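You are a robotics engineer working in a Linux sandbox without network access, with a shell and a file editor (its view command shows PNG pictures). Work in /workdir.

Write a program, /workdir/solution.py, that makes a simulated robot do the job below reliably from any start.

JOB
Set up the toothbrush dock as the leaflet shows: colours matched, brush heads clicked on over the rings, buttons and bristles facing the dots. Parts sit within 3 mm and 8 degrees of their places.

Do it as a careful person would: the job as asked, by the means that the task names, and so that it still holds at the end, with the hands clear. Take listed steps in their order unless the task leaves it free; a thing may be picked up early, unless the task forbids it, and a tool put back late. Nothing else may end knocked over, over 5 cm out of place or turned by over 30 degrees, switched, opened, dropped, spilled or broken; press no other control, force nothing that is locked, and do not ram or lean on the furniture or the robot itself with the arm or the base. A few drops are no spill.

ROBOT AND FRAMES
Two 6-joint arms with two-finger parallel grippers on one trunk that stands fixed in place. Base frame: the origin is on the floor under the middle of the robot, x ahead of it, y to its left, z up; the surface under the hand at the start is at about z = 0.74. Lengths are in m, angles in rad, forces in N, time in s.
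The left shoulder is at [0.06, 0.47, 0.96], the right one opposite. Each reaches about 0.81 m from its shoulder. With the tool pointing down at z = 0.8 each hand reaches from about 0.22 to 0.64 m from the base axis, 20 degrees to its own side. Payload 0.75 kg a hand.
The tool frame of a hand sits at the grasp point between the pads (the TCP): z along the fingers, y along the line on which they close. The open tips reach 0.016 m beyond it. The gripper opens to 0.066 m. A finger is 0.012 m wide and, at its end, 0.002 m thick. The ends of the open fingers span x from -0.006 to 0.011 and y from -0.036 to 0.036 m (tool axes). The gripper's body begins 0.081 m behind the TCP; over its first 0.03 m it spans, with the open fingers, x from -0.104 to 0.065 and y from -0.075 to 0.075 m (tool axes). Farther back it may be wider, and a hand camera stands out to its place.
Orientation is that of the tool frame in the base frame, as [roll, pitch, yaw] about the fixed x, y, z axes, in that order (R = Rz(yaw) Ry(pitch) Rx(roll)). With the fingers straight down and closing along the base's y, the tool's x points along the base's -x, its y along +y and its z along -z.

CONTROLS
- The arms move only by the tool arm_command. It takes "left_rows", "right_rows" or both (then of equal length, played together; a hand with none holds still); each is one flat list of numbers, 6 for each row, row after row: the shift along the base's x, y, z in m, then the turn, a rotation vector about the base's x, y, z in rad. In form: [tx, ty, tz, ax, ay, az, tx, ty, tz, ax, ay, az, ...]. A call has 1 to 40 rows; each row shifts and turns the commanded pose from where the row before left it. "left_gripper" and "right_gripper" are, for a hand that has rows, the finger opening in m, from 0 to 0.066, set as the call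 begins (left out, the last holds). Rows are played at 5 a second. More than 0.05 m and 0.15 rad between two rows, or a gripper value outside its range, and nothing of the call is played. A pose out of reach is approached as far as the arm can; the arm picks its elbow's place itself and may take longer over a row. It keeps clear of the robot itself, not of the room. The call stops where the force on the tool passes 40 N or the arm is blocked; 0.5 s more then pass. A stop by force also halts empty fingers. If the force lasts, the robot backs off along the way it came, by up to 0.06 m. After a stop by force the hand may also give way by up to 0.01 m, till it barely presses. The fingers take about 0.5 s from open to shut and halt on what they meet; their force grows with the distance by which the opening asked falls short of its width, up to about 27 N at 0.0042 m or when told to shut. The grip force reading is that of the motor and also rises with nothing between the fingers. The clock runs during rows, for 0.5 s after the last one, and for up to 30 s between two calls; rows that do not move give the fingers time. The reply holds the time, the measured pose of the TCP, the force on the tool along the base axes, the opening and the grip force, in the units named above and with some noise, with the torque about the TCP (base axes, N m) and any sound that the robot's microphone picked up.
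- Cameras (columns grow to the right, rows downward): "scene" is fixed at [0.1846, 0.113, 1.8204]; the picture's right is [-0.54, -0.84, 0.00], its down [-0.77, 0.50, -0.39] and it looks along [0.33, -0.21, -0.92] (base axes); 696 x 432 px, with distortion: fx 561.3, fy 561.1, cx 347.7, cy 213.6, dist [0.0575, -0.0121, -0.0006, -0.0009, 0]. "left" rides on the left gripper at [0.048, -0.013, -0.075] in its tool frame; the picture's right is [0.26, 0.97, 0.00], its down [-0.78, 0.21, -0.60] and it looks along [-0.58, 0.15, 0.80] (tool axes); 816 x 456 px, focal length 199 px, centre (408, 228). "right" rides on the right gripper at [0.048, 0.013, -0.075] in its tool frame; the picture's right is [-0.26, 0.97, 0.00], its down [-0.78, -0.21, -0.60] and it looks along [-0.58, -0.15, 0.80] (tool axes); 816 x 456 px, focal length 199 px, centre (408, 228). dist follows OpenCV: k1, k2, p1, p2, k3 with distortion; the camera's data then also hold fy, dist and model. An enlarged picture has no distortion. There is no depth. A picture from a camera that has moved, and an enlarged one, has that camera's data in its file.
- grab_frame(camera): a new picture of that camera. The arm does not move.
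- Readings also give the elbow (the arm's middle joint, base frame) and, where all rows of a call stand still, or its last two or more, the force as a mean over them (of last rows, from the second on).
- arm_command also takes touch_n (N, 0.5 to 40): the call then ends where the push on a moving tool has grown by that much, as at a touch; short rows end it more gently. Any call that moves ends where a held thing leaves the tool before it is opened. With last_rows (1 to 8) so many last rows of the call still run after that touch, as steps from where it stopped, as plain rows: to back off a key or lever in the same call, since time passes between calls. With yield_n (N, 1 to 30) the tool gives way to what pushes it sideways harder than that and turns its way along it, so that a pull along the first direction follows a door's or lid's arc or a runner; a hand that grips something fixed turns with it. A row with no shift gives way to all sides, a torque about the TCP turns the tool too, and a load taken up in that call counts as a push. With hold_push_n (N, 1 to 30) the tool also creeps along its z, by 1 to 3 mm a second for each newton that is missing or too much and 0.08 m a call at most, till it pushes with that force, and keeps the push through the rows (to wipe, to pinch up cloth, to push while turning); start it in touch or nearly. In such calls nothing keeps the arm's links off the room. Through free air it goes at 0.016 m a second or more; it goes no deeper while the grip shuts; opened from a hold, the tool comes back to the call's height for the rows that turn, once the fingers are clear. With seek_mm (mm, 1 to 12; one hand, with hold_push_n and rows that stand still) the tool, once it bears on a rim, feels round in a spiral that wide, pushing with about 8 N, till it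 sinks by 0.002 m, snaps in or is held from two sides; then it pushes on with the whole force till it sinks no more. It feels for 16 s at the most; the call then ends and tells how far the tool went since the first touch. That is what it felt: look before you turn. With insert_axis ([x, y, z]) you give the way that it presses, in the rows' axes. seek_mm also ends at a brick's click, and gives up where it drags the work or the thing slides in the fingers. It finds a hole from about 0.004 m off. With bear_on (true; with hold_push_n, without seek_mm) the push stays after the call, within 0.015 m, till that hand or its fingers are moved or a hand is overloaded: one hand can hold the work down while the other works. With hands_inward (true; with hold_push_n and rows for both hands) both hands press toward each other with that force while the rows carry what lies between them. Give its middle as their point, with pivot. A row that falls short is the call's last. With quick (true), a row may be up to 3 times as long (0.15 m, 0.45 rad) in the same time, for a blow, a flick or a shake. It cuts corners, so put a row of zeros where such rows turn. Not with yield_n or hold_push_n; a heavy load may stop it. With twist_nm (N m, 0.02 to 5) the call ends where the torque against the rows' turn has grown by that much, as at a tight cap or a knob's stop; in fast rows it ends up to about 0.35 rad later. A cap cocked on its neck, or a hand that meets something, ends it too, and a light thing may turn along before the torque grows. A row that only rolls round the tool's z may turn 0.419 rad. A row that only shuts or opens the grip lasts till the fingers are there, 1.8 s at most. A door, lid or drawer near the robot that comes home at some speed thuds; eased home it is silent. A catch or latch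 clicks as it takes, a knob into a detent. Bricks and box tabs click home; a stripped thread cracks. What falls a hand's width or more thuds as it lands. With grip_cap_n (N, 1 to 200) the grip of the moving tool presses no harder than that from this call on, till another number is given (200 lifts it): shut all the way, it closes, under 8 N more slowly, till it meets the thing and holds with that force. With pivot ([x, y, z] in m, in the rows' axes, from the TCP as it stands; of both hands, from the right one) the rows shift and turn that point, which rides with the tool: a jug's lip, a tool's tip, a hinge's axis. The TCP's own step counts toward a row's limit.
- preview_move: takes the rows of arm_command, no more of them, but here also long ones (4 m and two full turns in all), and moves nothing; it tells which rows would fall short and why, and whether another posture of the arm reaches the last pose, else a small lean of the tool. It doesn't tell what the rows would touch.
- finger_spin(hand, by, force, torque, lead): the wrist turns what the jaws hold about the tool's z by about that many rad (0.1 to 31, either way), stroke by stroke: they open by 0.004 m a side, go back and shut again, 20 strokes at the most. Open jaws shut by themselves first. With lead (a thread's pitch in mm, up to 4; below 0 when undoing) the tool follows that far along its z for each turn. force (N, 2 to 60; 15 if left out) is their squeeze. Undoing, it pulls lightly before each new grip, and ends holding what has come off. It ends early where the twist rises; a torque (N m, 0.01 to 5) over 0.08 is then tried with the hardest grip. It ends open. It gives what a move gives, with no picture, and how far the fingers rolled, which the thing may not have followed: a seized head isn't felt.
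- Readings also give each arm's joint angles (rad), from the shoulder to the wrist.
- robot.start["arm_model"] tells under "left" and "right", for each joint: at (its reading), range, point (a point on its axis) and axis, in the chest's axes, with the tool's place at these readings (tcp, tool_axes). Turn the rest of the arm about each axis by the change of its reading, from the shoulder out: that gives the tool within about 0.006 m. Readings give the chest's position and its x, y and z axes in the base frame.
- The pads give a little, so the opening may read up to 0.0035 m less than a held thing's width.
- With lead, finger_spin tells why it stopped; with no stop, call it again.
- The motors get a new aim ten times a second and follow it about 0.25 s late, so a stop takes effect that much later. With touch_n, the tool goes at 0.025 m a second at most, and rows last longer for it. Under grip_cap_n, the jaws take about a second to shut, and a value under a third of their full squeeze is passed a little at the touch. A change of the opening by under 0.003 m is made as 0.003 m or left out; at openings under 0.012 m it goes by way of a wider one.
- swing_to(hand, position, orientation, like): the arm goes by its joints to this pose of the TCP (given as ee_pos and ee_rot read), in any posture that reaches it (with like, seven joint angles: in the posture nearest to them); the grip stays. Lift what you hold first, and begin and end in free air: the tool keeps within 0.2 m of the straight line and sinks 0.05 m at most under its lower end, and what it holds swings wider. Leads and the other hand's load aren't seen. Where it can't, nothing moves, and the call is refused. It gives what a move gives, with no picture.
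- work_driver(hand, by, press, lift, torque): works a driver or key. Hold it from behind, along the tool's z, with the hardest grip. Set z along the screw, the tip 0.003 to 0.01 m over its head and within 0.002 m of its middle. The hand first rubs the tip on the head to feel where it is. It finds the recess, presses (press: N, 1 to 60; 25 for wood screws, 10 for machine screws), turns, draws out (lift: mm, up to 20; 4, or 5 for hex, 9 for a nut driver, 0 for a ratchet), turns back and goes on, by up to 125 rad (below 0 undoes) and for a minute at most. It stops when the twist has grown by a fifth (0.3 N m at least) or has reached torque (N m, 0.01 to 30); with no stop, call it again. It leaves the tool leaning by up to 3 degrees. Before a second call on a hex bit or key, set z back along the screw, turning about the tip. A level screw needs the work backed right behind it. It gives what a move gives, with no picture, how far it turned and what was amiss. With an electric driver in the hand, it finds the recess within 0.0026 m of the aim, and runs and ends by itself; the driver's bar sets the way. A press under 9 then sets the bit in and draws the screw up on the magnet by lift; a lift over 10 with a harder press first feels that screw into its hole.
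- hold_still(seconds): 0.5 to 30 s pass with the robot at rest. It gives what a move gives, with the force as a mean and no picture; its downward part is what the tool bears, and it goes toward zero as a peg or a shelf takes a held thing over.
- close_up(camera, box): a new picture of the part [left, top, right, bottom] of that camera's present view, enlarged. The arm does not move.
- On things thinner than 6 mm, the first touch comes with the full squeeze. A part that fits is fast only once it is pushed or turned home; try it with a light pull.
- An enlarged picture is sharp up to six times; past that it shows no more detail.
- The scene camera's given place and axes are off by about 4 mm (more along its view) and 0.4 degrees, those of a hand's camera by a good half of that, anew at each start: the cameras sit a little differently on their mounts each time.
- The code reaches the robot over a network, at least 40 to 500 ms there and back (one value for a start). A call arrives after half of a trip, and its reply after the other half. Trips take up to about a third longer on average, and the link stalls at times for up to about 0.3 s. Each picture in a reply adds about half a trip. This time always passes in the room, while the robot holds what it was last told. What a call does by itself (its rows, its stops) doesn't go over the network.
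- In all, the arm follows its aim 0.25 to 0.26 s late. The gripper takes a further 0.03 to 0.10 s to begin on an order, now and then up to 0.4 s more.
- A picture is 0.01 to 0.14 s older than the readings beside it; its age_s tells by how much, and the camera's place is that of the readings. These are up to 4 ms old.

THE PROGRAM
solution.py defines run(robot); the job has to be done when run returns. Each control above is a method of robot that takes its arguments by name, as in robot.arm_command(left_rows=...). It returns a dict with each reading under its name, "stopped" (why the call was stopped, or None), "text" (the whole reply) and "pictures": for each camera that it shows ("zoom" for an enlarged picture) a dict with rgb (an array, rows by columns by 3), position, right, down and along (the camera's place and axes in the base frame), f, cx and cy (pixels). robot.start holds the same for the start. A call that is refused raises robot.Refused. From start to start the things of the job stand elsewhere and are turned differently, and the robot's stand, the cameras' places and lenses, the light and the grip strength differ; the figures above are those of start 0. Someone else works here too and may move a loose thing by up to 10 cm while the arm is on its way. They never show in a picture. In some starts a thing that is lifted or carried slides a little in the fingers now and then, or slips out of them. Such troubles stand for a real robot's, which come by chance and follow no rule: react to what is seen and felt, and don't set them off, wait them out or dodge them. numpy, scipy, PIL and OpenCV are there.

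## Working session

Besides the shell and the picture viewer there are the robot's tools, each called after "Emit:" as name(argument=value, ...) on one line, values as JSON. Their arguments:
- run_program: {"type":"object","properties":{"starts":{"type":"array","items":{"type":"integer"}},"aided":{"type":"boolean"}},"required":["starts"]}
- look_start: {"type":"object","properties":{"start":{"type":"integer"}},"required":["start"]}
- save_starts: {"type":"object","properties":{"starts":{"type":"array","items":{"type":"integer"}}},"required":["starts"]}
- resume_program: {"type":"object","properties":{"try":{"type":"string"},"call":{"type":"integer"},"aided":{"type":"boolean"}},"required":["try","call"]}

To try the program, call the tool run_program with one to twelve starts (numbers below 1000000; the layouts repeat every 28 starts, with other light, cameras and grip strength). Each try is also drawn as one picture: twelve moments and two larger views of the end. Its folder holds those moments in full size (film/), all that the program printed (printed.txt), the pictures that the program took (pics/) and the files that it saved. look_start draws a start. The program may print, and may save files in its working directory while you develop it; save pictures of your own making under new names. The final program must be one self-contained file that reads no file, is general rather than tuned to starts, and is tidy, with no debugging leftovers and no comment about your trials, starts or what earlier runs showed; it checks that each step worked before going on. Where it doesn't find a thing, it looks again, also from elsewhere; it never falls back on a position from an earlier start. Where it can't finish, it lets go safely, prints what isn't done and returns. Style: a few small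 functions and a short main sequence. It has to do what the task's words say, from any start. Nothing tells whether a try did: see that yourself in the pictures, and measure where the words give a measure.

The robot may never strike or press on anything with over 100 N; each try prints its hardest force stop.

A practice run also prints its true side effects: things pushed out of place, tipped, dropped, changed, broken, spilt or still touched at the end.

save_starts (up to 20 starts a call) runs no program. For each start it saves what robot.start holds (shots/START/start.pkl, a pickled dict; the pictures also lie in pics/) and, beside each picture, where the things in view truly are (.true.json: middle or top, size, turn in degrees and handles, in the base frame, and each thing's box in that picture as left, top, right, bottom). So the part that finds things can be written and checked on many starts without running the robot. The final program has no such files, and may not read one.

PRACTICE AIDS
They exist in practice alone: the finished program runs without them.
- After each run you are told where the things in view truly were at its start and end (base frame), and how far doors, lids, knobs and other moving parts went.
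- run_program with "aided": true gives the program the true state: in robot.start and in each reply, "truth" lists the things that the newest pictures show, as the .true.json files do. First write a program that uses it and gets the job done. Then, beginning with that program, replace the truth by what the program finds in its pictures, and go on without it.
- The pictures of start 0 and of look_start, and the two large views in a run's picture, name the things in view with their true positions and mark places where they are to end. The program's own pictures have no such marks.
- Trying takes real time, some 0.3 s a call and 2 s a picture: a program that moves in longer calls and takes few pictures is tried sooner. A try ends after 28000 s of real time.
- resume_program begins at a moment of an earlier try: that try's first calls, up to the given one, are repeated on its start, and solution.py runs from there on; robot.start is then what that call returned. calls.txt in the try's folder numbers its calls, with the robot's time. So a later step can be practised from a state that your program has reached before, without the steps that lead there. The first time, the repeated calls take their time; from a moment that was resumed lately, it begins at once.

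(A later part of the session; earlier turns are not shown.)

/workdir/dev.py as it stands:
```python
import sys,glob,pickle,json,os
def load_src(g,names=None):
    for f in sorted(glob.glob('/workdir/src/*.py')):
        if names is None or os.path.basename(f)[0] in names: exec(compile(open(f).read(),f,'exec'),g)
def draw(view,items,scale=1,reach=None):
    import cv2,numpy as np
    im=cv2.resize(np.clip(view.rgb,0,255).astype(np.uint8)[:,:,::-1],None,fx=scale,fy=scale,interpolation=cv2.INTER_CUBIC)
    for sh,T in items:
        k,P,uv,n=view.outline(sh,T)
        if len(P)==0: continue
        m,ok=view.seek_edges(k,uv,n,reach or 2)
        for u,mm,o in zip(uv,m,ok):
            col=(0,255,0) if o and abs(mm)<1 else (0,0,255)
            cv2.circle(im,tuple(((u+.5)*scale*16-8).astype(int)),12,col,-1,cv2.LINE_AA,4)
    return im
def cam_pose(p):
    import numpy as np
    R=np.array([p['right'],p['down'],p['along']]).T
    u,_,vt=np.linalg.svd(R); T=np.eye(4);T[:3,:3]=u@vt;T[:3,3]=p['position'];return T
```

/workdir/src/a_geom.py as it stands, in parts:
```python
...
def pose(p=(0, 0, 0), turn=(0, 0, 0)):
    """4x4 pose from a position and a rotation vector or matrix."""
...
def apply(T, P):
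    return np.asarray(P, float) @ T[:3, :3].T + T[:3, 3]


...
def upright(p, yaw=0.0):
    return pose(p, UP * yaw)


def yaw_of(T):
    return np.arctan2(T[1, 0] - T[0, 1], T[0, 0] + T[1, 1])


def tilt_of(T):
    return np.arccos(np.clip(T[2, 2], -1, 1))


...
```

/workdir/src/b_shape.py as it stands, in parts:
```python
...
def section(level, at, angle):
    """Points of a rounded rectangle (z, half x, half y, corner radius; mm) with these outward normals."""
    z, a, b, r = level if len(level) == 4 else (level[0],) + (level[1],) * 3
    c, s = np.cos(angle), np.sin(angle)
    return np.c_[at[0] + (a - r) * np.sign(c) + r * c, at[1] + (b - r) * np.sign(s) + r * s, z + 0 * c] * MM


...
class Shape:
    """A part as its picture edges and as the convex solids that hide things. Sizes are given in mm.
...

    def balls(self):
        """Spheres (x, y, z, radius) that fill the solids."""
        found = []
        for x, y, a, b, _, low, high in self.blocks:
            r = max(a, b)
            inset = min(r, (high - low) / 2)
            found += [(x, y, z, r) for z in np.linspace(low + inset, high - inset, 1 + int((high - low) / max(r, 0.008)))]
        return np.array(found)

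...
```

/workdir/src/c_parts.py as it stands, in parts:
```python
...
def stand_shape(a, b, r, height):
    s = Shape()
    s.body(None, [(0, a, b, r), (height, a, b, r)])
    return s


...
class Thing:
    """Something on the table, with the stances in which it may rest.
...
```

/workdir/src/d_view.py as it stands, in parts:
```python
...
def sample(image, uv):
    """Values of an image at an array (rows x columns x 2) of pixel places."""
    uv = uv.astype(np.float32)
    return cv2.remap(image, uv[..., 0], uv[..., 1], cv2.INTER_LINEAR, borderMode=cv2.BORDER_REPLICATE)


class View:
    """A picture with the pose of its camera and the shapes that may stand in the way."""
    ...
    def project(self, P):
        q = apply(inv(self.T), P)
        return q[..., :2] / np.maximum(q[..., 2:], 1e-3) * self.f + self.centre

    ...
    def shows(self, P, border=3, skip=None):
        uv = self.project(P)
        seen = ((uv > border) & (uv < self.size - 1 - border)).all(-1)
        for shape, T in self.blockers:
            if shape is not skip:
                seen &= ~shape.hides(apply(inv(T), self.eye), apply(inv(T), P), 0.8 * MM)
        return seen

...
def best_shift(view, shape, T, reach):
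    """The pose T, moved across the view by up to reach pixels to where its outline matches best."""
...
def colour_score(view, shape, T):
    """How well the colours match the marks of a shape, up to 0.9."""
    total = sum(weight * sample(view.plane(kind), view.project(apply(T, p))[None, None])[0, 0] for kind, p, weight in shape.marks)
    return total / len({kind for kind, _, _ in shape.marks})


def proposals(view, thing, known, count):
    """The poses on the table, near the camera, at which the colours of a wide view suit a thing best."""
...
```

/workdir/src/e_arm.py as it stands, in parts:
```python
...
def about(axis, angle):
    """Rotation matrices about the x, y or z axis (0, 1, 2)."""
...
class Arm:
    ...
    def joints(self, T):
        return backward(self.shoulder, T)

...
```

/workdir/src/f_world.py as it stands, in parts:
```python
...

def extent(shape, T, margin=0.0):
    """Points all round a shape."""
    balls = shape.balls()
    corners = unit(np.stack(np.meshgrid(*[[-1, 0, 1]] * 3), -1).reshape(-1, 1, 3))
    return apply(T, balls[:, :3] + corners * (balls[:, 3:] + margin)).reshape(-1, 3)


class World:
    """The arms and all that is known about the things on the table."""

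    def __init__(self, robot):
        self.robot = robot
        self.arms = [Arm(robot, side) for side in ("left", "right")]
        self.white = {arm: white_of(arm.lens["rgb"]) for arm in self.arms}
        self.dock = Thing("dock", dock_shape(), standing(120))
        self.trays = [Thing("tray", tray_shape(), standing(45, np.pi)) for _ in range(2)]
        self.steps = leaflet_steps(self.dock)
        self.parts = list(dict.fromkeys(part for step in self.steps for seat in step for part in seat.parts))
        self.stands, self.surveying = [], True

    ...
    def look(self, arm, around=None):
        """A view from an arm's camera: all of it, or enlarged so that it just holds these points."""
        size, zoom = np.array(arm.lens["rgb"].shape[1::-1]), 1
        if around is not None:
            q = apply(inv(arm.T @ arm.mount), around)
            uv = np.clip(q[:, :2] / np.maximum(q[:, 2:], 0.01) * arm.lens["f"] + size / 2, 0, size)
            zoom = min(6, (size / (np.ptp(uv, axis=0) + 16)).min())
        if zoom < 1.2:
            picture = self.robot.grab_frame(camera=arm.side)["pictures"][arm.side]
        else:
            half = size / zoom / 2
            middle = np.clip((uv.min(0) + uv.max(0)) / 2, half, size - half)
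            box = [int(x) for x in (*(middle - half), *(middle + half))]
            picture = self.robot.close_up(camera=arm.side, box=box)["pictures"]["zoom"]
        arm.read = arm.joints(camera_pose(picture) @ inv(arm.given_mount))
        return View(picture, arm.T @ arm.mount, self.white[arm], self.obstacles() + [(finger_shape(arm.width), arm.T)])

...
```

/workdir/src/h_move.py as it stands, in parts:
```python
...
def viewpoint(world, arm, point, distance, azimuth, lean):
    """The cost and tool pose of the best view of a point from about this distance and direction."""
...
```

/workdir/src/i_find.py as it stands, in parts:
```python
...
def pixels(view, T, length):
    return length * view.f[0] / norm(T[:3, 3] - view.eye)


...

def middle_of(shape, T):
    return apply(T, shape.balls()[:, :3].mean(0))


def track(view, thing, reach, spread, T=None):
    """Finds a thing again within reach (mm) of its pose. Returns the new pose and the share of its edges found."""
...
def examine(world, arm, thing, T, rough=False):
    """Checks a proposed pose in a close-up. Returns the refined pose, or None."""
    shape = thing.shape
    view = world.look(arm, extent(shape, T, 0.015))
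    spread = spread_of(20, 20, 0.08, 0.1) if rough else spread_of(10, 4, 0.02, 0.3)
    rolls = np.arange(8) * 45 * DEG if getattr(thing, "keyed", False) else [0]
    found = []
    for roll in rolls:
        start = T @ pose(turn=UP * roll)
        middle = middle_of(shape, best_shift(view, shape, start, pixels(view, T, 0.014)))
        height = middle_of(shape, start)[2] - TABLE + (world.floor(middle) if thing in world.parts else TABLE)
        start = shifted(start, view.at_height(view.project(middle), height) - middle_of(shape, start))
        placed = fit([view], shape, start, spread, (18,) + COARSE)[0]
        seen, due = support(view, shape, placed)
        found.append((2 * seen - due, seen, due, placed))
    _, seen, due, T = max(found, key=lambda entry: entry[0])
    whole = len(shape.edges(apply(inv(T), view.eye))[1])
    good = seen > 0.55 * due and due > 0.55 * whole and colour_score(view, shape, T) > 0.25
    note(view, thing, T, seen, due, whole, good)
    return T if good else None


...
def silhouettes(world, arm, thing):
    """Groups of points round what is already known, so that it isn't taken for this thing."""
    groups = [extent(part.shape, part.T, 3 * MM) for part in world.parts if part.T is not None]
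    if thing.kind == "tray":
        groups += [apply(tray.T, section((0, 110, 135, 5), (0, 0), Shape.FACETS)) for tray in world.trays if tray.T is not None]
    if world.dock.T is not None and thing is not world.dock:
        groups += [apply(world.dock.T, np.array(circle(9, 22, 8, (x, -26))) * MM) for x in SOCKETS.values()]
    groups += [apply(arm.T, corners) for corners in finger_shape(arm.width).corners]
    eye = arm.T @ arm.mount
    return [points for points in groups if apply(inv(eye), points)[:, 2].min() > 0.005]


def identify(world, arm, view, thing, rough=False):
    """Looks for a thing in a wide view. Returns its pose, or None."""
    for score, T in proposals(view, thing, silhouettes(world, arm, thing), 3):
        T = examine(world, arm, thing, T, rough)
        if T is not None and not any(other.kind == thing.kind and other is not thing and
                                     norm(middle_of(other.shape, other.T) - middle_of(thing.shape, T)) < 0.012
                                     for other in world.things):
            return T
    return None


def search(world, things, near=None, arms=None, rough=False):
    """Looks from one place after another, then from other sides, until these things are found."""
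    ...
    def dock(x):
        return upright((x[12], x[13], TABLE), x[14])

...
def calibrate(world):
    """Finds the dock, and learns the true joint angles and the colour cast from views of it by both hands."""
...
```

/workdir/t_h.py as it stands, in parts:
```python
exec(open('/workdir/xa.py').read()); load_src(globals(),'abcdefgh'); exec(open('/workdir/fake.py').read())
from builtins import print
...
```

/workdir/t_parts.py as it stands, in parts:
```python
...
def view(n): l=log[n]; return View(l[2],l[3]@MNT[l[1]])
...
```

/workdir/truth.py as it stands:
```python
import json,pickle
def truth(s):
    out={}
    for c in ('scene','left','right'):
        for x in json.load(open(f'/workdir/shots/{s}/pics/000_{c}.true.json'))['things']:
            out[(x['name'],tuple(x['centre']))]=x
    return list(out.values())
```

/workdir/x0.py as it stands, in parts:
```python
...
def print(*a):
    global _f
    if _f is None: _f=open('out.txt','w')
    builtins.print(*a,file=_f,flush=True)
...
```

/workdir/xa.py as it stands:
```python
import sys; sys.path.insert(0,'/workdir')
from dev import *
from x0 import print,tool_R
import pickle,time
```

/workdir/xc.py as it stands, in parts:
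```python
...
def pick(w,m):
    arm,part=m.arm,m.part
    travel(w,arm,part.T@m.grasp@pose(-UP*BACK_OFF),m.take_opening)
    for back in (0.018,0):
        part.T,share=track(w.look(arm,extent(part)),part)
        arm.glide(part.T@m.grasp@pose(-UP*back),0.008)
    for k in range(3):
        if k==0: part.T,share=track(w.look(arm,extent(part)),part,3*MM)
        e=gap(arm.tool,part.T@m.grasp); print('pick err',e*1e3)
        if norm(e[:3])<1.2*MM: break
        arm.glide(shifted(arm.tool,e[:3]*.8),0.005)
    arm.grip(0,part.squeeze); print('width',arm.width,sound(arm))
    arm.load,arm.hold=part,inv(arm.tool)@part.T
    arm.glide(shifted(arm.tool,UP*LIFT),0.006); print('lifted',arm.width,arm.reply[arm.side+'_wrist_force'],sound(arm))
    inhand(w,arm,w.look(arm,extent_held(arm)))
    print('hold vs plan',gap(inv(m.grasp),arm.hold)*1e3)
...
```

```bash
cd /workdir && ls runs/020_start27/pics | head -4 && python3 - <<'E'
p='/workdir/src/b_shape.py'; s=open(p).read()
s=s.replace('''    def balls(self):''','''    def points(self, margin=0.0):
        """Points all round the solids."""
        return np.concatenate([section(np.array([z, a + margin, b + margin, r + margin]) / MM, (x / MM, y / MM), self.FACETS)
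                               for x, y, a, b, r, low, high in self.blocks for z in (low - margin, high + margin)])

    @property
    def middle(self):
        return UP * max(block[6] for block in self.blocks) / 2

    def balls(self):''')
open(p,'w').write(s)
p='/workdir/src/f_world.py'; s=open(p).read()
a=s.index('def extent'); b=s.index('class World')
s=s[:a]+s[b:]
open(p,'w').write(s)
p='/workdir/src/i_find.py'; s=open(p).read()
s=s.replace('''def middle_of(shape, T):
    return apply(T, shape.balls()[:, :3].mean(0))


''','')
import re
s=s.replace('extent(shape, T, 0.015)','apply(T, shape.points(0.015))').replace('extent(part.shape, part.T, 3 * MM)','apply(part.T, part.shape.points(3 * MM))')
s=s.replace('middle_of(shape, best_shift(view, shape, start, pixels(view, T, 0.014)))','apply(best_shift(view, shape, start, pixels(view, T, 0.014)), shape.middle)')
s=s.replace('middle_of(shape, start)','apply(start, shape.middle)').replace('middle_of(other.shape, other.T) - middle_of(thing.shape, T)','apply(other.T, other.shape.middle) - apply(T, thing.shape.middle)')
s=s.replace('apply(tray.T, section((0, 110, 135, 5), (0, 0), Shape.FACETS))','apply(tray.T, tray.shape.points())')
open(p,'w').write(s)
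E
cat > xb.py <<'E'
# experiment helpers
exec(open('/workdir/fake.py').read())
np.set_printoptions(precision=1,suppress=True,linewidth=170)
N=[0]; NOTES=[]
class Counted:
    def __init__(s,robot,n=0): s._r,s.n=robot,n; s.start=robot.start; s.Refused=robot.Refused; s.truth={}; s.pics=0
    def __getattr__(s,k):
        f=getattr(s._r,k)
        def g(**a):
            s.n+=1; r=f(**a); s.last=r
            for p in r.get('pictures',{}).values(): p['call']=s.n
            return r
        return g
_vi=View.__init__
def vi(self,picture,*a,**k):
    _vi(self,picture,*a,**k); self.picture=picture; self.white=a[1] if len(a)>1 else (1,1,1)
View.__init__=vi
def keep(view,thing,T,tag):
    N[0]+=1; im=draw(view,[(thing.shape,T)]); cv2.putText(im,tag,(5,448),0,.6,(0,255,255),2); cv2.imwrite('t%03d.jpg'%N[0],im,[1,80])
    pic=dict(view.picture); pic['rgb']=cv2.imencode('.jpg',pic['rgb'],[1,97])[1]
    pickle.dump((pic,view.T,view.white,[(s.tag,B) for s,B in view.blockers],thing.name,T,thing.T),open('t%03d.pkl'%N[0],'wb'))
    print('  t%03d c%d'%(N[0],pic.get('call',0)),tag)
def note(view,thing,T,seen,due,whole,good):
    keep(view,thing,T,'%s %s %d/%d/%d col %.2f z%.1f at %s yaw %.0f tilt %.0f'%(thing.name,'OK' if good else 'no',seen,due,whole,colour_score(view,thing.shape,T),view.f[0]/199.3,T[:3,3]*1e3,yaw_of(T)/DEG,tilt_of(T)/DEG))
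_track=track
def track(view,thing,*a,**k):
    T,share=_track(view,thing,*a,**k)
    keep(view,thing,T,'%s %.2f %s z%.1f'%(thing.name,share,gap(thing.T,T)*1e3,view.f[0]/199.3))
    return T,share
_ti=Thing.__init__
def ti(self,name,shape,*a):
    _ti(self,name,shape,*a); shape.tag=name
Thing.__init__=ti
_fs=finger_shape
def finger_shape(o):
    s=_fs(o); s.tag=o; return s
def load_view(f):
    pic,T,white,bl,name,Tf,T0=pickle.load(open(f,'rb')); pic['rgb']=cv2.imdecode(pic['rgb'],1)
    w=load_view.__dict__.setdefault('w',None) or fake_world(0); load_view.w=w
    th={t.name:t for t in [w.dock]+w.trays+w.parts}
    return View(pic,T,white,[(th[t].shape if isinstance(t,str) else finger_shape(t),B) for t,B in bl if not isinstance(t,str) or t in th]),th[name],Tf,T0
def sound(arm): return [l for l in arm.reply['text'].split('\n') if not l.startswith(('left','right','time','chest'))]
def checkpoint(w,tag=''):
    r=w.robot; objs=[w.dock]+w.trays+w.parts+w.arms; idx=lambda o:None if o is None else objs.index(o)
    st={'things':[(t.place,idx(t.carrier),getattr(t,'facing',0)) for t in objs[:-2]],'white':[w.white[a] for a in w.arms],'stands':[(t.name,t.place) for t in w.stands],
      'seats':[idx(s.part) for st in w.steps for s in st],'surveying':w.surveying,
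      'arms':[{k:(v if k!='load' else idx(v)) for k,v in a.__dict__.items() if k not in('robot',)} for a in w.arms]}
    for a in st['arms']: a['reply']={k:v for k,v in a['reply'].items() if k!='pictures'}; a['lens']={'f':a['lens']['f'],'rgb':np.zeros(a['lens']['rgb'].shape,bool)[:,:,:0]}
    pickle.dump(st,open('ck%03d.pkl'%r.n,'wb')); print('== checkpoint',r.n,tag)
def restore(robot,run,n):
    import glob as G
    st=pickle.load(open(G.glob(f'/workdir/runs/{run}*/ck{n:03d}.pkl')[0],'rb')); w=fake_world(27); w.robot=Counted(robot,n) if robot else None
    objs=[w.dock]+w.trays+w.parts+w.arms; ob=lambda i:None if i is None else objs[i]
    for t,(T,c,f) in zip(objs,st['things']): t.place,t.carrier,t.facing=T,ob(c),f
    for s,i in zip([s for x in w.steps for s in x],st['seats']): s.part=ob(i)
    w.white=dict(zip(w.arms,st['white'])); w.surveying=st['surveying']; w.stands=[]
    for name,T in st['stands']: t=Thing(name,stand_shape(*STANDS[name.split()[0]])); t.put(T); w.stands.append(t)
    for a,d in zip(w.arms,st['arms']):
        a.__dict__.update(d); a.robot=w.robot; a.load=ob(d['load'])
    return w
LOG=[]
_send=Arm.send
def send(self,aims,*a,**k):
    try: _send(self,aims,*a,**k)
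    finally:
        r=self.reply; LOG.append((self.side,self.joints(aims[-1]),self.read.copy(),np.r_[r[self.side+'_wrist_force'],r[self.side+'_wrist_torque']],self.shoulder,self.offset.copy(),len(aims))); pickle.dump(LOG,open('log.pkl','wb'))
        if sound(self) or r['stopped']: print('  !! c%d'%self.robot.n,self.side,sound(self),r['stopped'])
Arm.send=send
def which_start(robot):
    return int(os.path.basename(os.getcwd()).split('start')[-1]) if 'start' in os.getcwd() else None
E
cat > fake.py <<'E'
from truth import truth
class R0: pass
def set_truth(w,things):
    heads=sorted([t for t in things if t['name']=='brush head'],key=lambda t:-t['centre'][1])
    def P(t,h):
        if t['tilt']>45: return pose(t['centre'],about(2,t['yaw']*DEG)@about(1,np.pi/2))@pose((0,0,-h/2))
        T=upright([*t['centre'][:2],t['foot_top_z'][0]],t['yaw']*DEG); return T
    for t in things:
        n=t['name']
        if n=='toothbrush dock': w.dock.put(P(t,0))
        for p in w.parts:
            if p.name in (n.replace('toothbrush ','').replace('marker ',''),n.split()[-1]) and p.name!='head': p.put(P(t,max(t['size'])))
    K=lambda k:[p for p in w.parts if p.kind==k]
    for p,t in zip(K('head'),heads): p.put(P(t,0)@pose((0,.002,0)))
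    H=K('handle'); w.trays[0].put(upright([*np.mean([h.T[:2,3] for h in H],0),TABLE],yaw_of(H[0].T))@pose((0,-.04,0)))
    H=K('head'); w.trays[1].put(upright([*np.mean([h.T[:2,3] for h in H],0),TABLE],yaw_of(H[0].T))@pose((0,-.005,0)))
    w.surveying=False
def fake_world(s):
    r=R0(); r.start=pickle.load(open(f'/workdir/shots/{s}/start.pkl','rb')); w=World(r); set_truth(w,truth(s)); return w
E
cat > solution.py <<'E'
exec(open('/workdir/xa.py').read()); load_src(globals(),'abcdefghi'); exec(open('/workdir/xb.py').read())
def run(robot):
    w=World(Counted(robot)); t=time.time(); print(os.getcwd(),[w.white[a]*100 for a in w.arms])
    calibrate(w); checkpoint(w,'calib %.0f'%(time.time()-t))
    order=sorted(w.parts,key=lambda p:p.kind=='ring')
    search(w,w.trays+order); checkpoint(w,'survey %.0f'%(time.time()-t))
E
python3 - <<'E'
exec(open('/workdir/xa.py').read()); load_src(globals(),'abcdefghi'); exec(open('/workdir/xb.py').read())
from builtins import print
for s in (1,7,21):
  w=fake_world(s); r=w.robot
  for arm in w.arms:
    v=View(arm.lens,arm.T@arm.mount,w.white[arm]); 
    for th in [w.dock,w.trays[0]]+[w.parts[i] for i in (0,1,4,5,8,12,13)]:
        t=time.time(); P=proposals(v,th,[],2); print(s,arm.side,th.name,th.T[:2,3]*1e3,[('%.2f'%a,T[:2,3]*1e3) for a,T in P],'%.2f'%(time.time()-t))
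  break
t=time.time(); print(viewpoint(w,arm,np.array([.46,0,.74]),.3,.8,0),time.time()-t)
E
```

```text
259_right.json
259_right.png
261_zoom.json
261_zoom.png
1 left dock [475. -89.] [('0.28', array([527.9, 137.3])), ('0.21', array([539.9, 176.3]))] 0.15
1 left tray [494.6 213. ] [('0.55', array([497.9, 212.3])), ('0.48', array([497.9, 254.3]))] 0.05
1 left teal handle [503. 267.] [('0.41', array([497.9, 254.3])), ('0.36', array([530.9, 176.3]))] 0.06
1 left pink handle [566. 153.] [('0.36', array([488.9, 197.3])), ('0.36', array([509.9, 236.3]))] 0.06
1 left teal ring [ 353. -318.] [] 0.01
1 left pink ring [ 561. -358.] [] 0.01
1 left head [ 520. -299.] [('0.51', array([479.9, 239.3])), ('0.42', array([515.9, 209.3]))] 0.06
1 left beaker [ 638. -224.] [] 0.06
1 left timer [430. 295.] [] 0.03
1 right dock [475. -89.] [('0.51', array([472.6, -85.4])), ('0.21', array([ 496.6, -121.4]))] 0.13
1 right tray [494.6 213. ] [('0.79', array([ 505.6, -355.4])), ('0.56', array([ 592.6, -106.4]))] 0.05
1 right teal handle [503. 267.] [('0.25', array([ 343.6, -310.4])), ('0.20', array([ 289.6, -412.4]))] 0.06
1 right pink handle [566. 153.] [('0.16', array([ 544.6, -118.4])), ('0.16', array([319.6, -79.4]))] 0.06
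1 right teal ring [ 353. -318.] [('0.38', array([ 346.6, -313.4])), ('0.30', array([ 547.6, -406.4]))] 0.01
1 right pink ring [ 561. -358.] [('0.24', array([ 436.6, -103.4]))] 0.01
1 right head [ 520. -299.] [('0.85', array([ 502.6, -433.4])), ('0.82', array([ 499.6, -385.4]))] 0.05
1 right beaker [ 638. -224.] [('0.58', array([ 634.6, -223.4])), ('0.51', array([ 604.6, -235.4]))] 0.07
1 right timer [430. 295.] [('0.16', array([ 340.6, -412.4])), ('0.15', array([ 277.6, -448.4]))] 0.04
(np.float64(1.7149145540013448), array([[-0.7, -0.7,  0.2,  0.4],
       [-0.7,  0.7,  0.2, -0. ],
       [-0.3,  0. , -1. ,  1. ],
       [ 0. ,  0. ,  0. ,  1. ]])) 0.014833211898803711
```

Emit:
run_program(starts=[1,7,21], aided=true)

```text
start 1: the program ran to its end; ended at 292 s after 191 calls; force stops 0; side effects: none; picture: runs/022_start1/film.png
truly, at the start (base frame, m): toothbrush dock middle [0.475, -0.089, 0.761], turned -1.0 degrees; teal toothbrush handle middle [0.503, 0.267, 0.82], turned -94.0 degrees; teal marker ring middle [0.353, -0.318, 0.744], turned -164.0 degrees; pink toothbrush handle middle [0.566, 0.153, 0.82], turned -94.0 degrees; pink marker ring middle [0.561, -0.358, 0.749], turned -68.0 degrees; blue toothbrush handle middle [0.496, 0.158, 0.82], turned -94.0 degrees; blue marker ring middle [0.525, -0.227, 0.744], turned -141.0 degrees; yellow toothbrush handle middle [0.573, 0.263, 0.82], turned -94.0 degrees; yellow marker ring middle [0.349, -0.425, 0.744], turned -149.0 degrees; rinse beaker middle [0.638, -0.224, 0.781], turned 120.0 degrees; sand timer middle [0.43, 0.295, 0.785], turned 29.0 degrees; brush head middle [0.518, -0.299, 0.785], turned -90.0 degrees; brush head middle [0.518, -0.343, 0.785], turned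 -90.0 degrees; brush head middle [0.518, -0.387, 0.785], turned -90.0 degrees; brush head middle [0.518, -0.431, 0.785], turned -90.0 degrees; brush head tray middle [0.515, -0.365, 0.749], turned -90.0 degrees
truly, at the end (base frame, m): toothbrush dock middle [0.475, -0.089, 0.761], turned -1.0 degrees; teal toothbrush handle middle [0.503, 0.267, 0.82], turned -94.0 degrees; teal marker ring middle [0.353, -0.318, 0.744], turned -164.0 degrees; pink toothbrush handle middle [0.566, 0.153, 0.82], turned -94.0 degrees; pink marker ring middle [0.561, -0.358, 0.749], turned -68.0 degrees; blue toothbrush handle middle [0.496, 0.158, 0.82], turned -94.0 degrees; blue marker ring middle [0.525, -0.227, 0.744], turned -141.0 degrees; yellow toothbrush handle middle [0.573, 0.263, 0.82], turned -94.0 degrees; yellow marker ring middle [0.349, -0.425, 0.744], turned -149.0 degrees; rinse beaker middle [0.638, -0.224, 0.781], turned 120.0 degrees; sand timer middle [0.43, 0.295, 0.785], turned 29.0 degrees; brush head middle [0.518, -0.299, 0.785], turned -90.0 degrees; brush head middle [0.518, -0.343, 0.785], turned -90.0 degrees; brush head middle [0.518, -0.387, 0.785], turned -90.0 degrees; brush head middle [0.518, -0.431, 0.785], turned -90.0 degrees; handle tray middle [0.495, 0.213, 0.748], turned -94.0 degrees

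start 7: the program ran to its end; ended at 163 s after 147 calls; force stops 0; side effects: none; picture: runs/022_start7/film.png
truly, at the start (base frame, m): toothbrush dock middle [0.472, -0.016, 0.761], turned 36.0 degrees; teal toothbrush handle middle [0.458, 0.319, 0.82], turned -91.0 degrees; teal marker ring middle [0.504, -0.403, 0.749], turned -100.0 degrees; pink toothbrush handle middle [0.527, 0.208, 0.82], turned -91.0 degrees; pink marker ring middle [0.547, -0.432, 0.749], turned -14.0 degrees; blue toothbrush handle middle [0.457, 0.209, 0.82], turned -91.0 degrees; blue marker ring middle [0.513, -0.231, 0.744], turned 124.0 degrees; yellow toothbrush handle middle [0.528, 0.318, 0.82], turned -91.0 degrees; yellow marker ring middle [0.433, -0.398, 0.749], turned -35.0 degrees; rinse beaker middle [0.636, -0.342, 0.781], turned -91.0 degrees; sand timer middle [0.356, 0.098, 0.75], turned 157.0 degrees; brush head middle [0.468, -0.299, 0.785], turned -90.0 degrees; brush head middle [0.468, -0.343, 0.785], turned -90.0 degrees; brush head middle [0.468, -0.387, 0.785], turned -90.0 degrees; brush head middle [0.468, -0.431, 0.785], turned -90.0 degrees; handle tray middle [0.452, 0.264, 0.748], turned -91.0 degrees
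truly, at the end (base frame, m): toothbrush dock middle [0.472, -0.016, 0.761], turned 36.0 degrees; teal toothbrush handle middle [0.458, 0.319, 0.82], turned -91.0 degrees; teal marker ring middle [0.504, -0.403, 0.749], turned -100.0 degrees; pink toothbrush handle middle [0.527, 0.208, 0.82], turned -91.0 degrees; pink marker ring middle [0.547, -0.432, 0.749], turned -14.0 degrees; blue toothbrush handle middle [0.457, 0.209, 0.82], turned -91.0 degrees; blue marker ring middle [0.513, -0.231, 0.744], turned 124.0 degrees; yellow toothbrush handle middle [0.528, 0.318, 0.82], turned -91.0 degrees; yellow marker ring middle [0.433, -0.398, 0.749], turned -35.0 degrees; rinse beaker middle [0.636, -0.342, 0.781], turned -91.0 degrees; sand timer middle [0.356, 0.098, 0.75], turned 157.0 degrees; brush head middle [0.468, -0.299, 0.785], turned -90.0 degrees; brush head middle [0.468, -0.343, 0.785], turned -90.0 degrees; brush head middle [0.468, -0.387, 0.785], turned -90.0 degrees; brush head middle [0.468, -0.431, 0.785], turned -90.0 degrees; handle tray middle [0.452, 0.264, 0.748], turned -91.0 degrees

start 21: the program ran to its end; ended at 343 s after 258 calls; force stops 0; side effects: none; picture: runs/022_start21/film.png
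truly, at the start (base frame, m): toothbrush dock middle [0.473, 0.147, 0.761], turned 109.0 degrees; teal toothbrush handle middle [0.457, 0.512, 0.82], turned -85.0 degrees; teal marker ring middle [0.383, -0.3, 0.744], turned 128.0 degrees; pink toothbrush handle middle [0.536, 0.408, 0.82], turned -85.0 degrees; pink marker ring middle [0.533, -0.241, 0.749], turned -34.0 degrees; blue toothbrush handle middle [0.467, 0.402, 0.82], turned -85.0 degrees; blue marker ring middle [0.493, -0.037, 0.744], turned 12.0 degrees; yellow toothbrush handle middle [0.526, 0.518, 0.82], turned -85.0 degrees; yellow marker ring middle [0.301, -0.106, 0.744], turned -100.0 degrees; rinse beaker middle [0.545, -0.165, 0.786], turned -90.0 degrees; sand timer middle [0.482, 0.601, 0.78], turned -92.0 degrees; brush head middle [0.468, -0.099, 0.785], turned -90.0 degrees; brush head middle [0.468, -0.143, 0.785], turned -90.0 degrees; brush head middle [0.468, -0.187, 0.785], turned -90.0 degrees; brush head middle [0.468, -0.231, 0.785], turned -90.0 degrees; brush head tray middle [0.465, -0.165, 0.749], turned -90.0 degrees
truly, at the end (base frame, m): toothbrush dock middle [0.473, 0.147, 0.761], turned 109.0 degrees; teal toothbrush handle middle [0.457, 0.512, 0.82], turned -85.0 degrees; teal marker ring middle [0.383, -0.3, 0.744], turned 128.0 degrees; pink toothbrush handle middle [0.536, 0.408, 0.82], turned -85.0 degrees; pink marker ring middle [0.533, -0.241, 0.749], turned -34.0 degrees; blue toothbrush handle middle [0.467, 0.402, 0.82], turned -85.0 degrees; blue marker ring middle [0.493, -0.037, 0.744], turned 12.0 degrees; yellow toothbrush handle middle [0.526, 0.518, 0.82], turned -85.0 degrees; yellow marker ring middle [0.301, -0.106, 0.744], turned -100.0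 degrees; rinse beaker middle [0.545, -0.165, 0.786], turned -90.0 degrees; sand timer middle [0.482, 0.601, 0.78], turned -92.0 degrees; brush head middle [0.468, -0.099, 0.785], turned -90.0 degrees; brush head middle [0.468, -0.143, 0.785], turned -90.0 degrees; brush head middle [0.468, -0.187, 0.785], turned -90.0 degrees; brush head middle [0.468, -0.231, 0.785], turned -90.0 degrees; handle tray middle [0.457, 0.456, 0.748], turned -85.0 degrees
```

```bash
cd /workdir && ls -d runs/02[2-9]* && cut -c1-170 runs/022_start1/out.txt
```

```text
runs/022_start1
runs/022_start21
runs/022_start7
/workdir/runs/022_start1 [array([106.4, 100. ,  93.6]), array([100.6, 101.7,  97.7])]
  t001 c6 dock OK 594/713/940 col 0.65 z2.1 at [469.4 -89.8 739.5] yaw -2 tilt 2
  t002 c9 dock OK 724/852/939 col 0.63 z1.9 at [470.8 -87.4 741.8] yaw -2 tilt 2
calib right 0.1478442097393451 [ -0.    3.6  -1.1 -27.3  -7.4  -3.5] [101.1 102.3  96.6]
  t003 c12 dock OK 876/933/933 col 0.69 z2.2 at [482.1 -93.2 740.6] yaw -2 tilt 0
calib right 0.9474038194217469 [ -0.    3.9  -1.1 -29.1  -6.5   4.4] [101.  102.2  96.8]
  t004 c15 dock OK 818/903/919 col 0.90 z2.2 at [481.3 -96.7 739.7] yaw -3 tilt 0
calib right 1.151054606238464 [  0.    7.2  -6.9 -30.8  -4.9   7.8] [ 99.2 101.9  98.9]
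  t005 c18 dock OK 680/762/936 col 0.84 z1.9 at [479.5 -94.9 739.7] yaw -3 tilt 0
calib right 2.0804982293861247 [  0.    5.3  -4.  -33.   -7.1  14. ] [101.2 102.3  96.6]
  t006 c21 dock OK 789/927/936 col 0.71 z2.1 at [482.7 -95.8 740.4] yaw -3 tilt 0
calib right 2.2182465288280966 [  0.    5.1  -3.4 -32.7  -7.6  14. ] [100.8 102.1  97. ]
  t007 c24 dock OK 780/910/939 col 0.58 z2.0 at [482.9 -95.  739.9] yaw -3 tilt 0
calib right 2.3210624992051625 [  0.    5.5  -4.2 -32.4  -7.   13.9] [101.6 102.1  96.3]
  t008 c28 dock OK 693/807/940 col 0.85 z2.1 at [476.9 -90.2 740. ] yaw -0 tilt 2
calib left 2.261347809099145 [ 19.8  -8.9   8.8 -41.1  17.2  23.5] [105.9 100.7  93.4]
  t009 c31 dock OK 630/791/931 col 0.85 z1.9 at [470.  -86.1 739.9] yaw -1 tilt 0
calib left 2.2533966401984546 [ 23.2 -10.4  10.8 -45.4  17.2  27.9] [106.7 100.6  92.7]
  t010 c34 dock no 27/583/899 col 0.41 z2.2 at [598.3 178.2 751.4] yaw 145 tilt 5
  t011 c35 dock no 22/565/929 col 0.23 z2.3 at [545.3 154.1 750.6] yaw 158 tilt 3
  t012 c36 dock no 18/385/810 col 0.15 z2.6 at [547.8 192.6 745. ] yaw 103 tilt 5
  t013 c39 dock no 84/920/920 col 0.27 z3.2 at [736.8 -81.  740.4] yaw 177 tilt 4
  t014 c40 dock no 107/802/911 col 0.19 z2.0 at [777.6  -2.  738.1] yaw 123 tilt 0
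  t015 c41 dock no 76/836/918 col 0.22 z2.0 at [721.2 -24.7 750.8] yaw 117 tilt 2
  t016 c44 dock OK 766/939/939 col 0.82 z2.2 at [470.9 -82.4 739.8] yaw -1 tilt 0
calib left 2.2511294922449223 [ 23.9  -8.9   7.9 -47.4  18.3  30.3] [104.3 100.3  95.4]
  t017 c47 dock OK 627/818/933 col 0.80 z2.0 at [470.  -85.4 739.8] yaw -1 tilt 0
calib left 2.2492307187565586 [ 24.7  -9.3   8.4 -48.   18.3  31.3] [106.2 100.5  93.3]
== checkpoint 47 calib 60
  t018 c51 tray no 73/135/179 col 0.66 z2.1 at [487.1 222.1 734.2] yaw 86 tilt 1
  t019 c52 tray no 19/89/179 col 0.26 z2.0 at [335.2 226.1 740.1] yaw 87 tilt 0
  t020 c53 tray OK 78/115/180 col 0.51 z2.2 at [467.4 242.8 742. ] yaw -3 tilt 0
  t021 c54 tray no 61/92/179 col 0.64 z2.1 at [486.5 221.7 735.7] yaw 87 tilt 0
  t022 c55 tray no 9/145/180 col 0.19 z1.8 at [ 646.3 -228.1  744.1] yaw 138 tilt 1
  t023 c56 tray no 7/144/179 col 0.23 z1.9 at [ 635.8 -265.9  736.1] yaw 68 tilt 2
  t024 c57 teal handle no 31/281/281 col 0.07 z3.4 at [ 703.3 -157.7  750.7] yaw -29 tilt 90
  t025 c58 pink handle OK 329/384/392 col 0.90 z3.9 at [560.3 161.1 742.9] yaw -92 tilt 1
  t026 c59 blue handle no 26/315/315 col 0.14 z3.4 at [ 590.  -318.3  750.5] yaw 171 tilt 90
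  t027 c60 blue handle no 41/317/317 col 0.19 z2.8 at [ 624.6 -285.7  751.1] yaw -122 tilt 90
  t028 c61 blue handle no 26/156/263 col 0.09 z3.2 at [ 397.5 -236.   749.8] yaw 7 tilt 90
  t029 c62 yellow handle no 45/73/195 col 0.04 z5.9 at [540.2 224.9 757.3] yaw 150 tilt 90
  t030 c63 yellow handle no 28/68/301 col 0.13 z5.4 at [480.1 206.8 756.4] yaw 38 tilt 90
  t031 c64 yellow handle no 11/89/296 col -0.03 z6.0 at [576.5 171.9 747.8] yaw -98 tilt 90
  t032 c65 head no 14/201/201 col 0.15 z4.6 at [ 478.  -170.9  747.2] yaw 128 tilt 90
  t033 c66 head no 0/76/204 col 0.03 z4.2 at [ 432.9 -224.8  747.4] yaw -175 tilt 90
  t034 c67 head no 21/202/202 col 0.04 z3.0 at [ 599.5 -216.3  747.7] yaw -1 tilt 90
  t035 c68 head no 16/204/204 col 0.12 z4.6 at [ 477.5 -171.4  746.6] yaw 38 tilt 90
  t036 c69 head no 10/102/205 col 0.08 z4.2 at [ 448.1 -227.6  747.5] yaw -38 tilt 90
  t037 c70 head no 19/197/197 col 0.04 z3.0 at [ 599.8 -215.8  747.2] yaw 91 tilt 90
  t038 c71 head no 15/204/204 col 0.10 z4.6 at [ 480.2 -174.8  747.7] yaw 38 tilt 90
  t039 c72 head no 13/102/203 col 0.07 z4.2 at [ 451.7 -233.1  747.7] yaw 53 tilt 90
  t040 c73 head no 11/196/196 col 0.01 z3.0 at [ 602.3 -225.3  748.2] yaw 84 tilt 90
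  t041 c74 head no 11/200/200 col 0.08 z4.6 at [ 480.8 -170.9  746.4] yaw 126 tilt 90
  t042 c75 head no 2/80/204 col 0.03 z4.2 at [ 435.3 -223.9  746.5] yaw -176 tilt 90
  t043 c76 head no 15/202/202 col 0.01 z3.0 at [ 600.  -218.4  747.6] yaw -138 tilt 90
  t044 c77 beaker OK 113/153/153 col 0.43 z3.7 at [ 637.6 -219.5  738.2] yaw 1 tilt 1
  t045 c78 timer no 13/21/104 col 0.10 z6.0 at [534.9 214.5 757.6] yaw 149 tilt 90
  t046 c79 timer no 0/14/102 col 0.07 z6.0 at [522.2 195.7 752.7] yaw 146 tilt 90
  t047 c80 pink ring no 6/23/116 col 0.32 z6.0 at [ 561.7 -355.9  740.4] yaw 0 tilt 0
  t048 c81 blue ring OK 101/115/115 col 0.89 z5.2 at [ 520.9 -221.4  741.9] yaw 0 tilt 0
  t049 c85 tray no 12/158/180 col 0.01 z1.6 at [546.7 525.3 738. ] yaw 50 tilt 0
  t050 c86 tray no 30/101/180 col 0.13 z2.4 at [685.7 484.6 740.1] yaw 91 tilt 0
  t051 c87 tray no 0/33/180 col 0.09 z2.1 at [329.3  17.1 740. ] yaw 84 tilt 0
  t052 c88 teal handle OK 343/398/398 col 0.31 z3.9 at [495.  270.9 747.4] yaw -93 tilt 0
  t053 c89 blue handle no 37/222/222 col 0.21 z4.7 at [624.4 526.8 750.5] yaw 175 tilt 90
  t054 c90 blue handle no 24/251/251 col 0.26 z4.6 at [665.  488.8 751. ] yaw 155 tilt 90
  t055 c91 blue handle no 38/186/393 col 0.26 z5.1 at [510.8  50.9 754.9] yaw -34 tilt 90
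  t056 c92 yellow handle OK 320/349/391 col 0.46 z3.7 at [566.  267.1 746.4] yaw -92 tilt 0
  t057 c93 head no 25/203/203 col 0.15 z5.8 at [627.2 469.4 746.7] yaw -159 tilt 90
  t058 c94 head no 26/203/203 col 0.16 z6.0 at [591.4 517.3 748.3] yaw 179 tilt 90
  t059 c95 head no 27/205/205 col 0.16 z5.0 at [600.5 558.2 748.3] yaw -34 tilt 90
  t060 c96 head no 29/205/205 col -0.15 z5.8 at [628.2 468.9 746.5] yaw 20 tilt 90
  t061 c97 head no 22/203/203 col 0.26 z6.0 at [592.8 515.2 746.9] yaw 96 tilt 90
  t062 c98 head no 28/205/205 col 0.16 z5.0 at [602.7 556.5 748.2] yaw -34 tilt 90
  t063 c99 head no 27/203/203 col 0.12 z5.8 at [627.9 468.3 747.2] yaw -159 tilt 90
  t064 c100 head no 23/203/203 col 0.18 z6.0 at [594.1 513.4 747.9] yaw -175 tilt 90
  t065 c101 head no 28/204/204 col 0.26 z5.0 at [592.  557.7 748.8] yaw -180 tilt 90
  t066 c102 head no 29/204/204 col 0.20 z5.8 at [622.3 473.1 746.8] yaw 110 tilt 90
  t067 c103 head no 24/205/205 col 0.10 z6.0 at [594.2 515.5 747. ] yaw 138 tilt 90
  t068 c104 head no 25/204/204 col 0.21 z5.0 at [598.2 558.5 747.8] yaw 15 tilt 90
  t069 c105 timer OK 81/86/86 col 0.69 z5.1 at [421.2 297.6 747.8] yaw -1 tilt 0
  t070 c109 tray OK 127/171/183 col 0.51 z2.0 at [ 514.6 -358.8  732. ] yaw 91 tilt 2
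  t071 c110 blue handle no 43/208/263 col 0.04 z6.0 at [ 550.7 -390.   754.8] yaw 136 tilt 90
  t072 c111 blue handle no 41/271/271 col 0.07 z6.0 at [ 555.4 -447.5  745.2] yaw 90 tilt 91
  t073 c112 blue handle no 29/224/314 col 0.06 z3.9 at [ 667.8 -266.5  756.6] yaw -45 tilt 90
  t074 c113 head OK 163/182/182 col 0.87 z5.6 at [ 520.2 -292.5  743.2] yaw -89 tilt 0
  t075 c114 head OK 161/183/183 col 0.87 z5.6 at [ 521.8 -425.9  743.4] yaw -90 tilt 0
  t076 c115 head OK 155/176/176 col 0.89 z5.6 at [ 520.6 -336.9  743.6] yaw -87 tilt 0
  t077 c116 head OK 156/179/179 col 0.87 z5.8 at [ 521.1 -381.1  744.4] yaw -93 tilt 1
  t078 c117 teal ring OK 85/113/113 col 0.27 z6.0 at [ 352.9 -314.5  742.3] yaw -0 tilt 0
  t079 c118 pink ring OK 109/115/115 col 0.87 z6.0 at [ 560.4 -351.5  746.4] yaw -0 tilt 0
  t080 c119 yellow ring OK 101/111/111 col 0.64 z6.0 at [ 350.3 -420.4  742.7] yaw -1 tilt 0
  t081 c125 blue handle no 43/254/254 col 0.27 z3.3 at [684.8 488.6 751.1] yaw 178 tilt 90
  t082 c126 blue handle no 53/248/248 col 0.29 z3.6 at [638.  507.1 750.1] yaw 136 tilt 90
  t083 c127 blue handle no 39/265/265 col 0.26 z3.6 at [636.8 531.6 751.1] yaw 75 tilt 90
  t084 c131 blue handle no 45/67/393 col 0.05 z3.9 at [468.1 121.5 744. ] yaw -28 tilt 0
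  t085 c132 blue handle no 7/112/299 col -0.10 z6.0 at [506.9  84.5 756.9] yaw -39 tilt 90
  t086 c133 blue handle no 2/103/230 col -0.11 z6.0 at [516.2  86.4 756.1] yaw -173 tilt 90
  t087 c137 blue handle no 15/290/316 col 0.38 z3.2 at [525.3 151.2 755.9] yaw -66 tilt 90
  t088 c138 blue handle no 29/47/268 col 0.31 z4.2 at [485.2 161.8 756.8] yaw 176 tilt 90
  t089 c139 blue handle no 42/216/314 col 0.23 z3.9 at [598.1 154.  756.3] yaw -51 tilt 90
  t090 c143 blue handle no 18/234/244 col 0.36 z3.1 at [575.3  95.9 756. ] yaw -174 tilt 90
  t091 c144 blue handle no 12/167/211 col 0.05 z3.7 at [508.8  37.7 755.5] yaw 146 tilt 90
  t092 c145 blue handle no 16/216/224 col 0.34 z3.2 at [543.3  83.2 755.8] yaw 119 tilt 90
  t093 c153 blue handle no 39/128/340 col 0.10 z6.0 at [665.7 494.5 754.2] yaw -90 tilt 90
  t094 c154 blue handle no 25/168/257 col 0.05 z5.8 at [594.3 610.8 752.3] yaw 53 tilt 90
  t095 c155 blue handle no 18/100/297 col 0.11 z5.2 at [556.8 578.8 747.5] yaw -138 tilt 90
  t096 c160 blue handle no 75/301/313 col 0.39 z3.6 at [559.5 236.4 756.1] yaw -42 tilt 90
  t097 c161 blue handle no 23/178/210 col 0.49 z5.1 at [518.2 175.1 755.5] yaw -156 tilt 90
  t098 c162 blue handle no 63/220/220 col 0.39 z3.8 at [458.1 124.5 755.7] yaw -177 tilt 90
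  t099 c165 blue handle no 189/390/390 col 0.71 z2.4 at [492.9 154.6 739.8] yaw -93 tilt 1
  t100 c166 blue handle no 84/314/314 col 0.60 z3.1 at [568.5  78.8 755.3] yaw 180 tilt 90
  t101 c167 blue handle no 46/274/316 col 0.38 z2.6 at [554.9  25.9 751.7] yaw -160 tilt 90
  t102 c171 blue handle no 46/275/315 col 0.19 z3.4 at [449.  -81.5 760.8] yaw 142 tilt 1
  t103 c177 blue handle no 4/142/238 col 0.06 z3.5 at [760.1   7.5 750.6] yaw 10 tilt 90
  t104 c178 blue handle no 16/112/245 col 0.15 z5.7 at [ 672.  -108.9  750.4] yaw 88 tilt 90
  t105 c179 blue handle no 40/316/316 col 0.20 z4.0 at [661.6 409.5 739.5] yaw 166 tilt 0
  t106 c183 blue handle no 122/375/391 col 0.39 z3.4 at [480.5 135.7 740. ] yaw 68 tilt 0
  t107 c184 blue handle no 30/147/219 col 0.34 z5.1 at [498.6  57.7 756.1] yaw 93 tilt 90
  t108 c185 blue handle no 26/213/223 col 0.34 z6.0 at [419.3 106.8 755.8] yaw -135 tilt 90
  t109 c189 blue handle no 80/276/314 col 0.26 z4.1 at [600.8 180.5 760.9] yaw -34 tilt 90
  t110 c190 blue handle no 12/316/316 col 0.34 z3.6 at [532.2 151.6 754.3] yaw -150 tilt 90
  t111 c191 blue handle OK 320/393/393 col 0.65 z3.1 at [491.8 160.6 744.5] yaw -92 tilt 0
== checkpoint 191 survey 283
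```

```bash
cd /workdir && cat > t_c.py <<'E'
exec(open('/workdir/xa.py').read()); load_src(globals(),'abcdefghi'); exec(open('/workdir/xb.py').read())
from builtins import print
np.set_printoptions(precision=2,suppress=True,linewidth=170)
import collections
D=collections.defaultdict(list)
for d in sys.argv[1:]:
    for l in open(d+'/out.txt'):
        if ' OK ' not in l: continue
        v,th,T,_=load_view(d+'/'+l.split()[0]+'.pkl')
        for kind in {k for k,_,_ in th.shape.marks}:
            for sign in (1,-1):
                P=apply(T,np.array([p for k,p,w in th.shape.marks if k==kind and w*sign>0])); P=P[v.shows(P,skip=th.shape)]
                if len(P)==0 or (sign<0 and th.kind not in('tray',)): continue
                uv=v.project(P)[None]; D[kind,th.kind,sign].append(np.r_[np.median(sample(v.tint,uv)[0],0),np.median(sample(v.soft,uv)[0].mean(1))/100])
for k in sorted(D):
    a=np.array(D[k]); print(k,len(a),a.mean(0),a.std(0),'' if len(a)>6 else a[:,:2].ravel())
E
python3 t_c.py runs/022_start*; grep -c " no " runs/022*/out.txt; grep -h "OK\|check" runs/022_start7/out.txt | grep -v dock | cut -c1-130;  grep -h "OK\|check" runs/022_start21/out.txt | grep -v dock | cut -c1-130
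```

```text
('blue', 'dock', 1) 34 [-0.15  0.42  1.  ] [0.03 0.05 0.13] 
('blue', 'handle', 1) 3 [-0.18  0.46  0.7 ] [0.02 0.04 0.03] [-0.2   0.5  -0.18  0.48 -0.15  0.41]
('blue', 'ring', 1) 3 [-0.19  0.46  1.12] [0.02 0.03 0.14] [-0.22  0.5  -0.19  0.46 -0.17  0.42]
('green', 'beaker', 1) 3 [-0.16 -0.13  1.08] [0.02 0.03 0.11] [-0.18 -0.1  -0.17 -0.12 -0.13 -0.17]
('orange', 'timer', 1) 3 [ 0.3  -0.56  1.51] [0.06 0.12 0.22] [ 0.25 -0.42  0.39 -0.71  0.27 -0.53]
('pink', 'dock', 1) 34 [ 0.26 -0.08  1.75] [0.05 0.03 0.26] 
('pink', 'handle', 1) 3 [ 0.24 -0.07  1.49] [0.08 0.01 0.28] [ 0.29 -0.07  0.3  -0.09  0.13 -0.05]
('pink', 'ring', 1) 3 [ 0.23 -0.07  1.9 ] [0.04 0.03 0.14] [ 0.24 -0.05  0.18 -0.04  0.28 -0.12]
('shade', 'tray', -1) 7 [-0.06  0.04  1.54] [0.02 0.02 0.14] 
('shade', 'tray', 1) 7 [-0.01  0.03  1.  ] [0.02 0.03 0.11] 
('sky', 'head', 1) 12 [-0.43  0.44  1.07] [0.07 0.08 0.34] 
('teal', 'dock', 1) 33 [-0.39  0.22  1.32] [0.14 0.08 0.33] 
('teal', 'handle', 1) 3 [-0.47  0.28  0.94] [0.08 0.04 0.21] [-0.44  0.26 -0.58  0.33 -0.4   0.24]
('teal', 'ring', 1) 3 [-0.28  0.15  1.64] [0.13 0.05 0.36] [-0.19  0.12 -0.19  0.12 -0.46  0.23]
('yellow', 'dock', 1) 34 [ 0.1  -0.84  1.57] [0.02 0.09 0.2 ] 
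('yellow', 'handle', 1) 3 [ 0.12 -0.84  1.25] [0.01 0.12 0.17] [ 0.11 -0.68  0.13 -0.95  0.12 -0.9 ]
('yellow', 'ring', 1) 3 [ 0.08 -0.67  1.73] [0.02 0.13 0.12] [ 0.06 -0.57  0.1  -0.85  0.07 -0.6 ]
runs/022_start1/out.txt:84
runs/022_start21/out.txt:140
runs/022_start7/out.txt:70
== checkpoint 47 calib 58
  t048 c81 timer OK 79/104/104 col 0.68 z3.2 at [342.   60.6 749.4] yaw 159 tilt 91
  t050 c83 blue ring OK 104/115/115 col 0.80 z5.2 at [ 516.1 -228.7  740.7] yaw 0 tilt 0
  t051 c87 tray OK 107/135/183 col 0.44 z1.8 at [454.8 263.  731.2] yaw 90 tilt 1
  t055 c91 teal handle OK 348/403/403 col 0.40 z4.3 at [458.8 319.1 746. ] yaw -89 tilt 0
  t056 c92 pink handle OK 300/396/396 col 0.29 z3.8 at [529.7 208.8 747.6] yaw -90 tilt 1
  t057 c93 blue handle OK 167/237/405 col 0.42 z4.1 at [458.9 208.5 743.8] yaw -90 tilt 0
  t076 c115 tray OK 150/169/183 col 0.49 z1.8 at [ 470.1 -363.1  729.7] yaw 91 tilt 1
  t080 c119 head OK 135/158/158 col 0.87 z5.6 at [ 473.7 -341.   743.2] yaw -88 tilt 1
  t082 c121 head OK 154/164/164 col 0.76 z5.6 at [ 473.3 -296.6  742.9] yaw -90 tilt 1
  t084 c123 head OK 131/151/151 col 0.82 z5.6 at [ 473.9 -385.5  743.9] yaw -92 tilt 1
  t085 c124 head OK 150/162/162 col 0.76 z5.6 at [ 474.8 -430.   742.3] yaw -88 tilt 0
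  t086 c125 beaker OK 178/194/194 col 0.46 z4.9 at [ 640.7 -338.4  738.6] yaw -5 tilt 0
  t087 c126 teal ring OK 86/93/115 col 0.65 z6.0 at [ 507.3 -401.   745.3] yaw 0 tilt 0
  t088 c127 pink ring OK 110/115/115 col 0.75 z6.0 at [ 550.6 -429.4  745.7] yaw -0 tilt 0
  t089 c128 yellow ring OK 103/112/112 col 0.70 z6.0 at [ 436.4 -396.7  746.8] yaw -1 tilt 0
  t097 c147 yellow handle OK 313/392/392 col 0.46 z3.8 at [528.6 321.8 744.4] yaw -89 tilt 1
== checkpoint 147 survey 178
== checkpoint 46 calib 64
  t016 c49 tray OK 115/147/181 col 0.51 z1.9 at [ 467.5 -170.2  729.9] yaw 90 tilt 0
  t043 c76 beaker OK 163/195/195 col 0.61 z5.0 at [ 546.2 -167.7  740.9] yaw -2 tilt 1
  t047 c80 blue ring OK 96/115/115 col 0.88 z6.0 at [492.6 -36.9 738.9] yaw 1 tilt 0
  t048 c81 yellow ring OK 97/115/115 col 0.90 z6.0 at [ 301.2 -105.1  739.5] yaw -0 tilt 0
  t055 c90 pink handle OK 319/391/391 col 0.60 z3.9 at [536.4 408.7 744. ] yaw -84 tilt 0
  t059 c94 yellow handle OK 331/391/391 col 0.90 z3.2 at [525.5 517.5 743.9] yaw -84 tilt 0
  t087 c125 head OK 140/153/194 col 0.88 z6.0 at [ 470.  -183.   744.6] yaw -91 tilt 1
  t088 c126 head OK 135/146/190 col 0.88 z6.0 at [ 469.9 -227.6  744.5] yaw -92 tilt 1
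  t089 c127 head OK 111/123/195 col 0.88 z6.0 at [ 469.8 -139.2  745.7] yaw -88 tilt 1
  t093 c131 teal ring OK 67/114/114 col 0.28 z6.0 at [ 381.6 -298.6  742.5] yaw -1 tilt 0
  t099 c139 pink ring OK 108/114/114 col 0.70 z6.0 at [ 532.4 -240.2  748.1] yaw -0 tilt 0
  t116 c162 tray OK 102/122/146 col 0.64 z1.6 at [ 467.6 -162.1  731.9] yaw 90 tilt 1
  t124 c170 head OK 162/184/184 col 0.88 z5.6 at [469.9 -97.1 742.5] yaw -89 tilt 0
  t143 c202 tray OK 103/115/146 col 0.47 z2.0 at [459.  454.9 731.4] yaw 95 tilt 1
  t147 c206 blue handle OK 343/396/396 col 0.46 z3.8 at [466.7 399.9 746.3] yaw -85 tilt 1
  t168 c257 teal handle OK 341/390/390 col 0.62 z3.1 at [456.3 513.2 745.2] yaw -84 tilt 1
  t169 c258 timer OK 124/136/136 col 0.70 z5.1 at [480.6 602.  740.8] yaw 0 tilt 1
== checkpoint 258 survey 339
```

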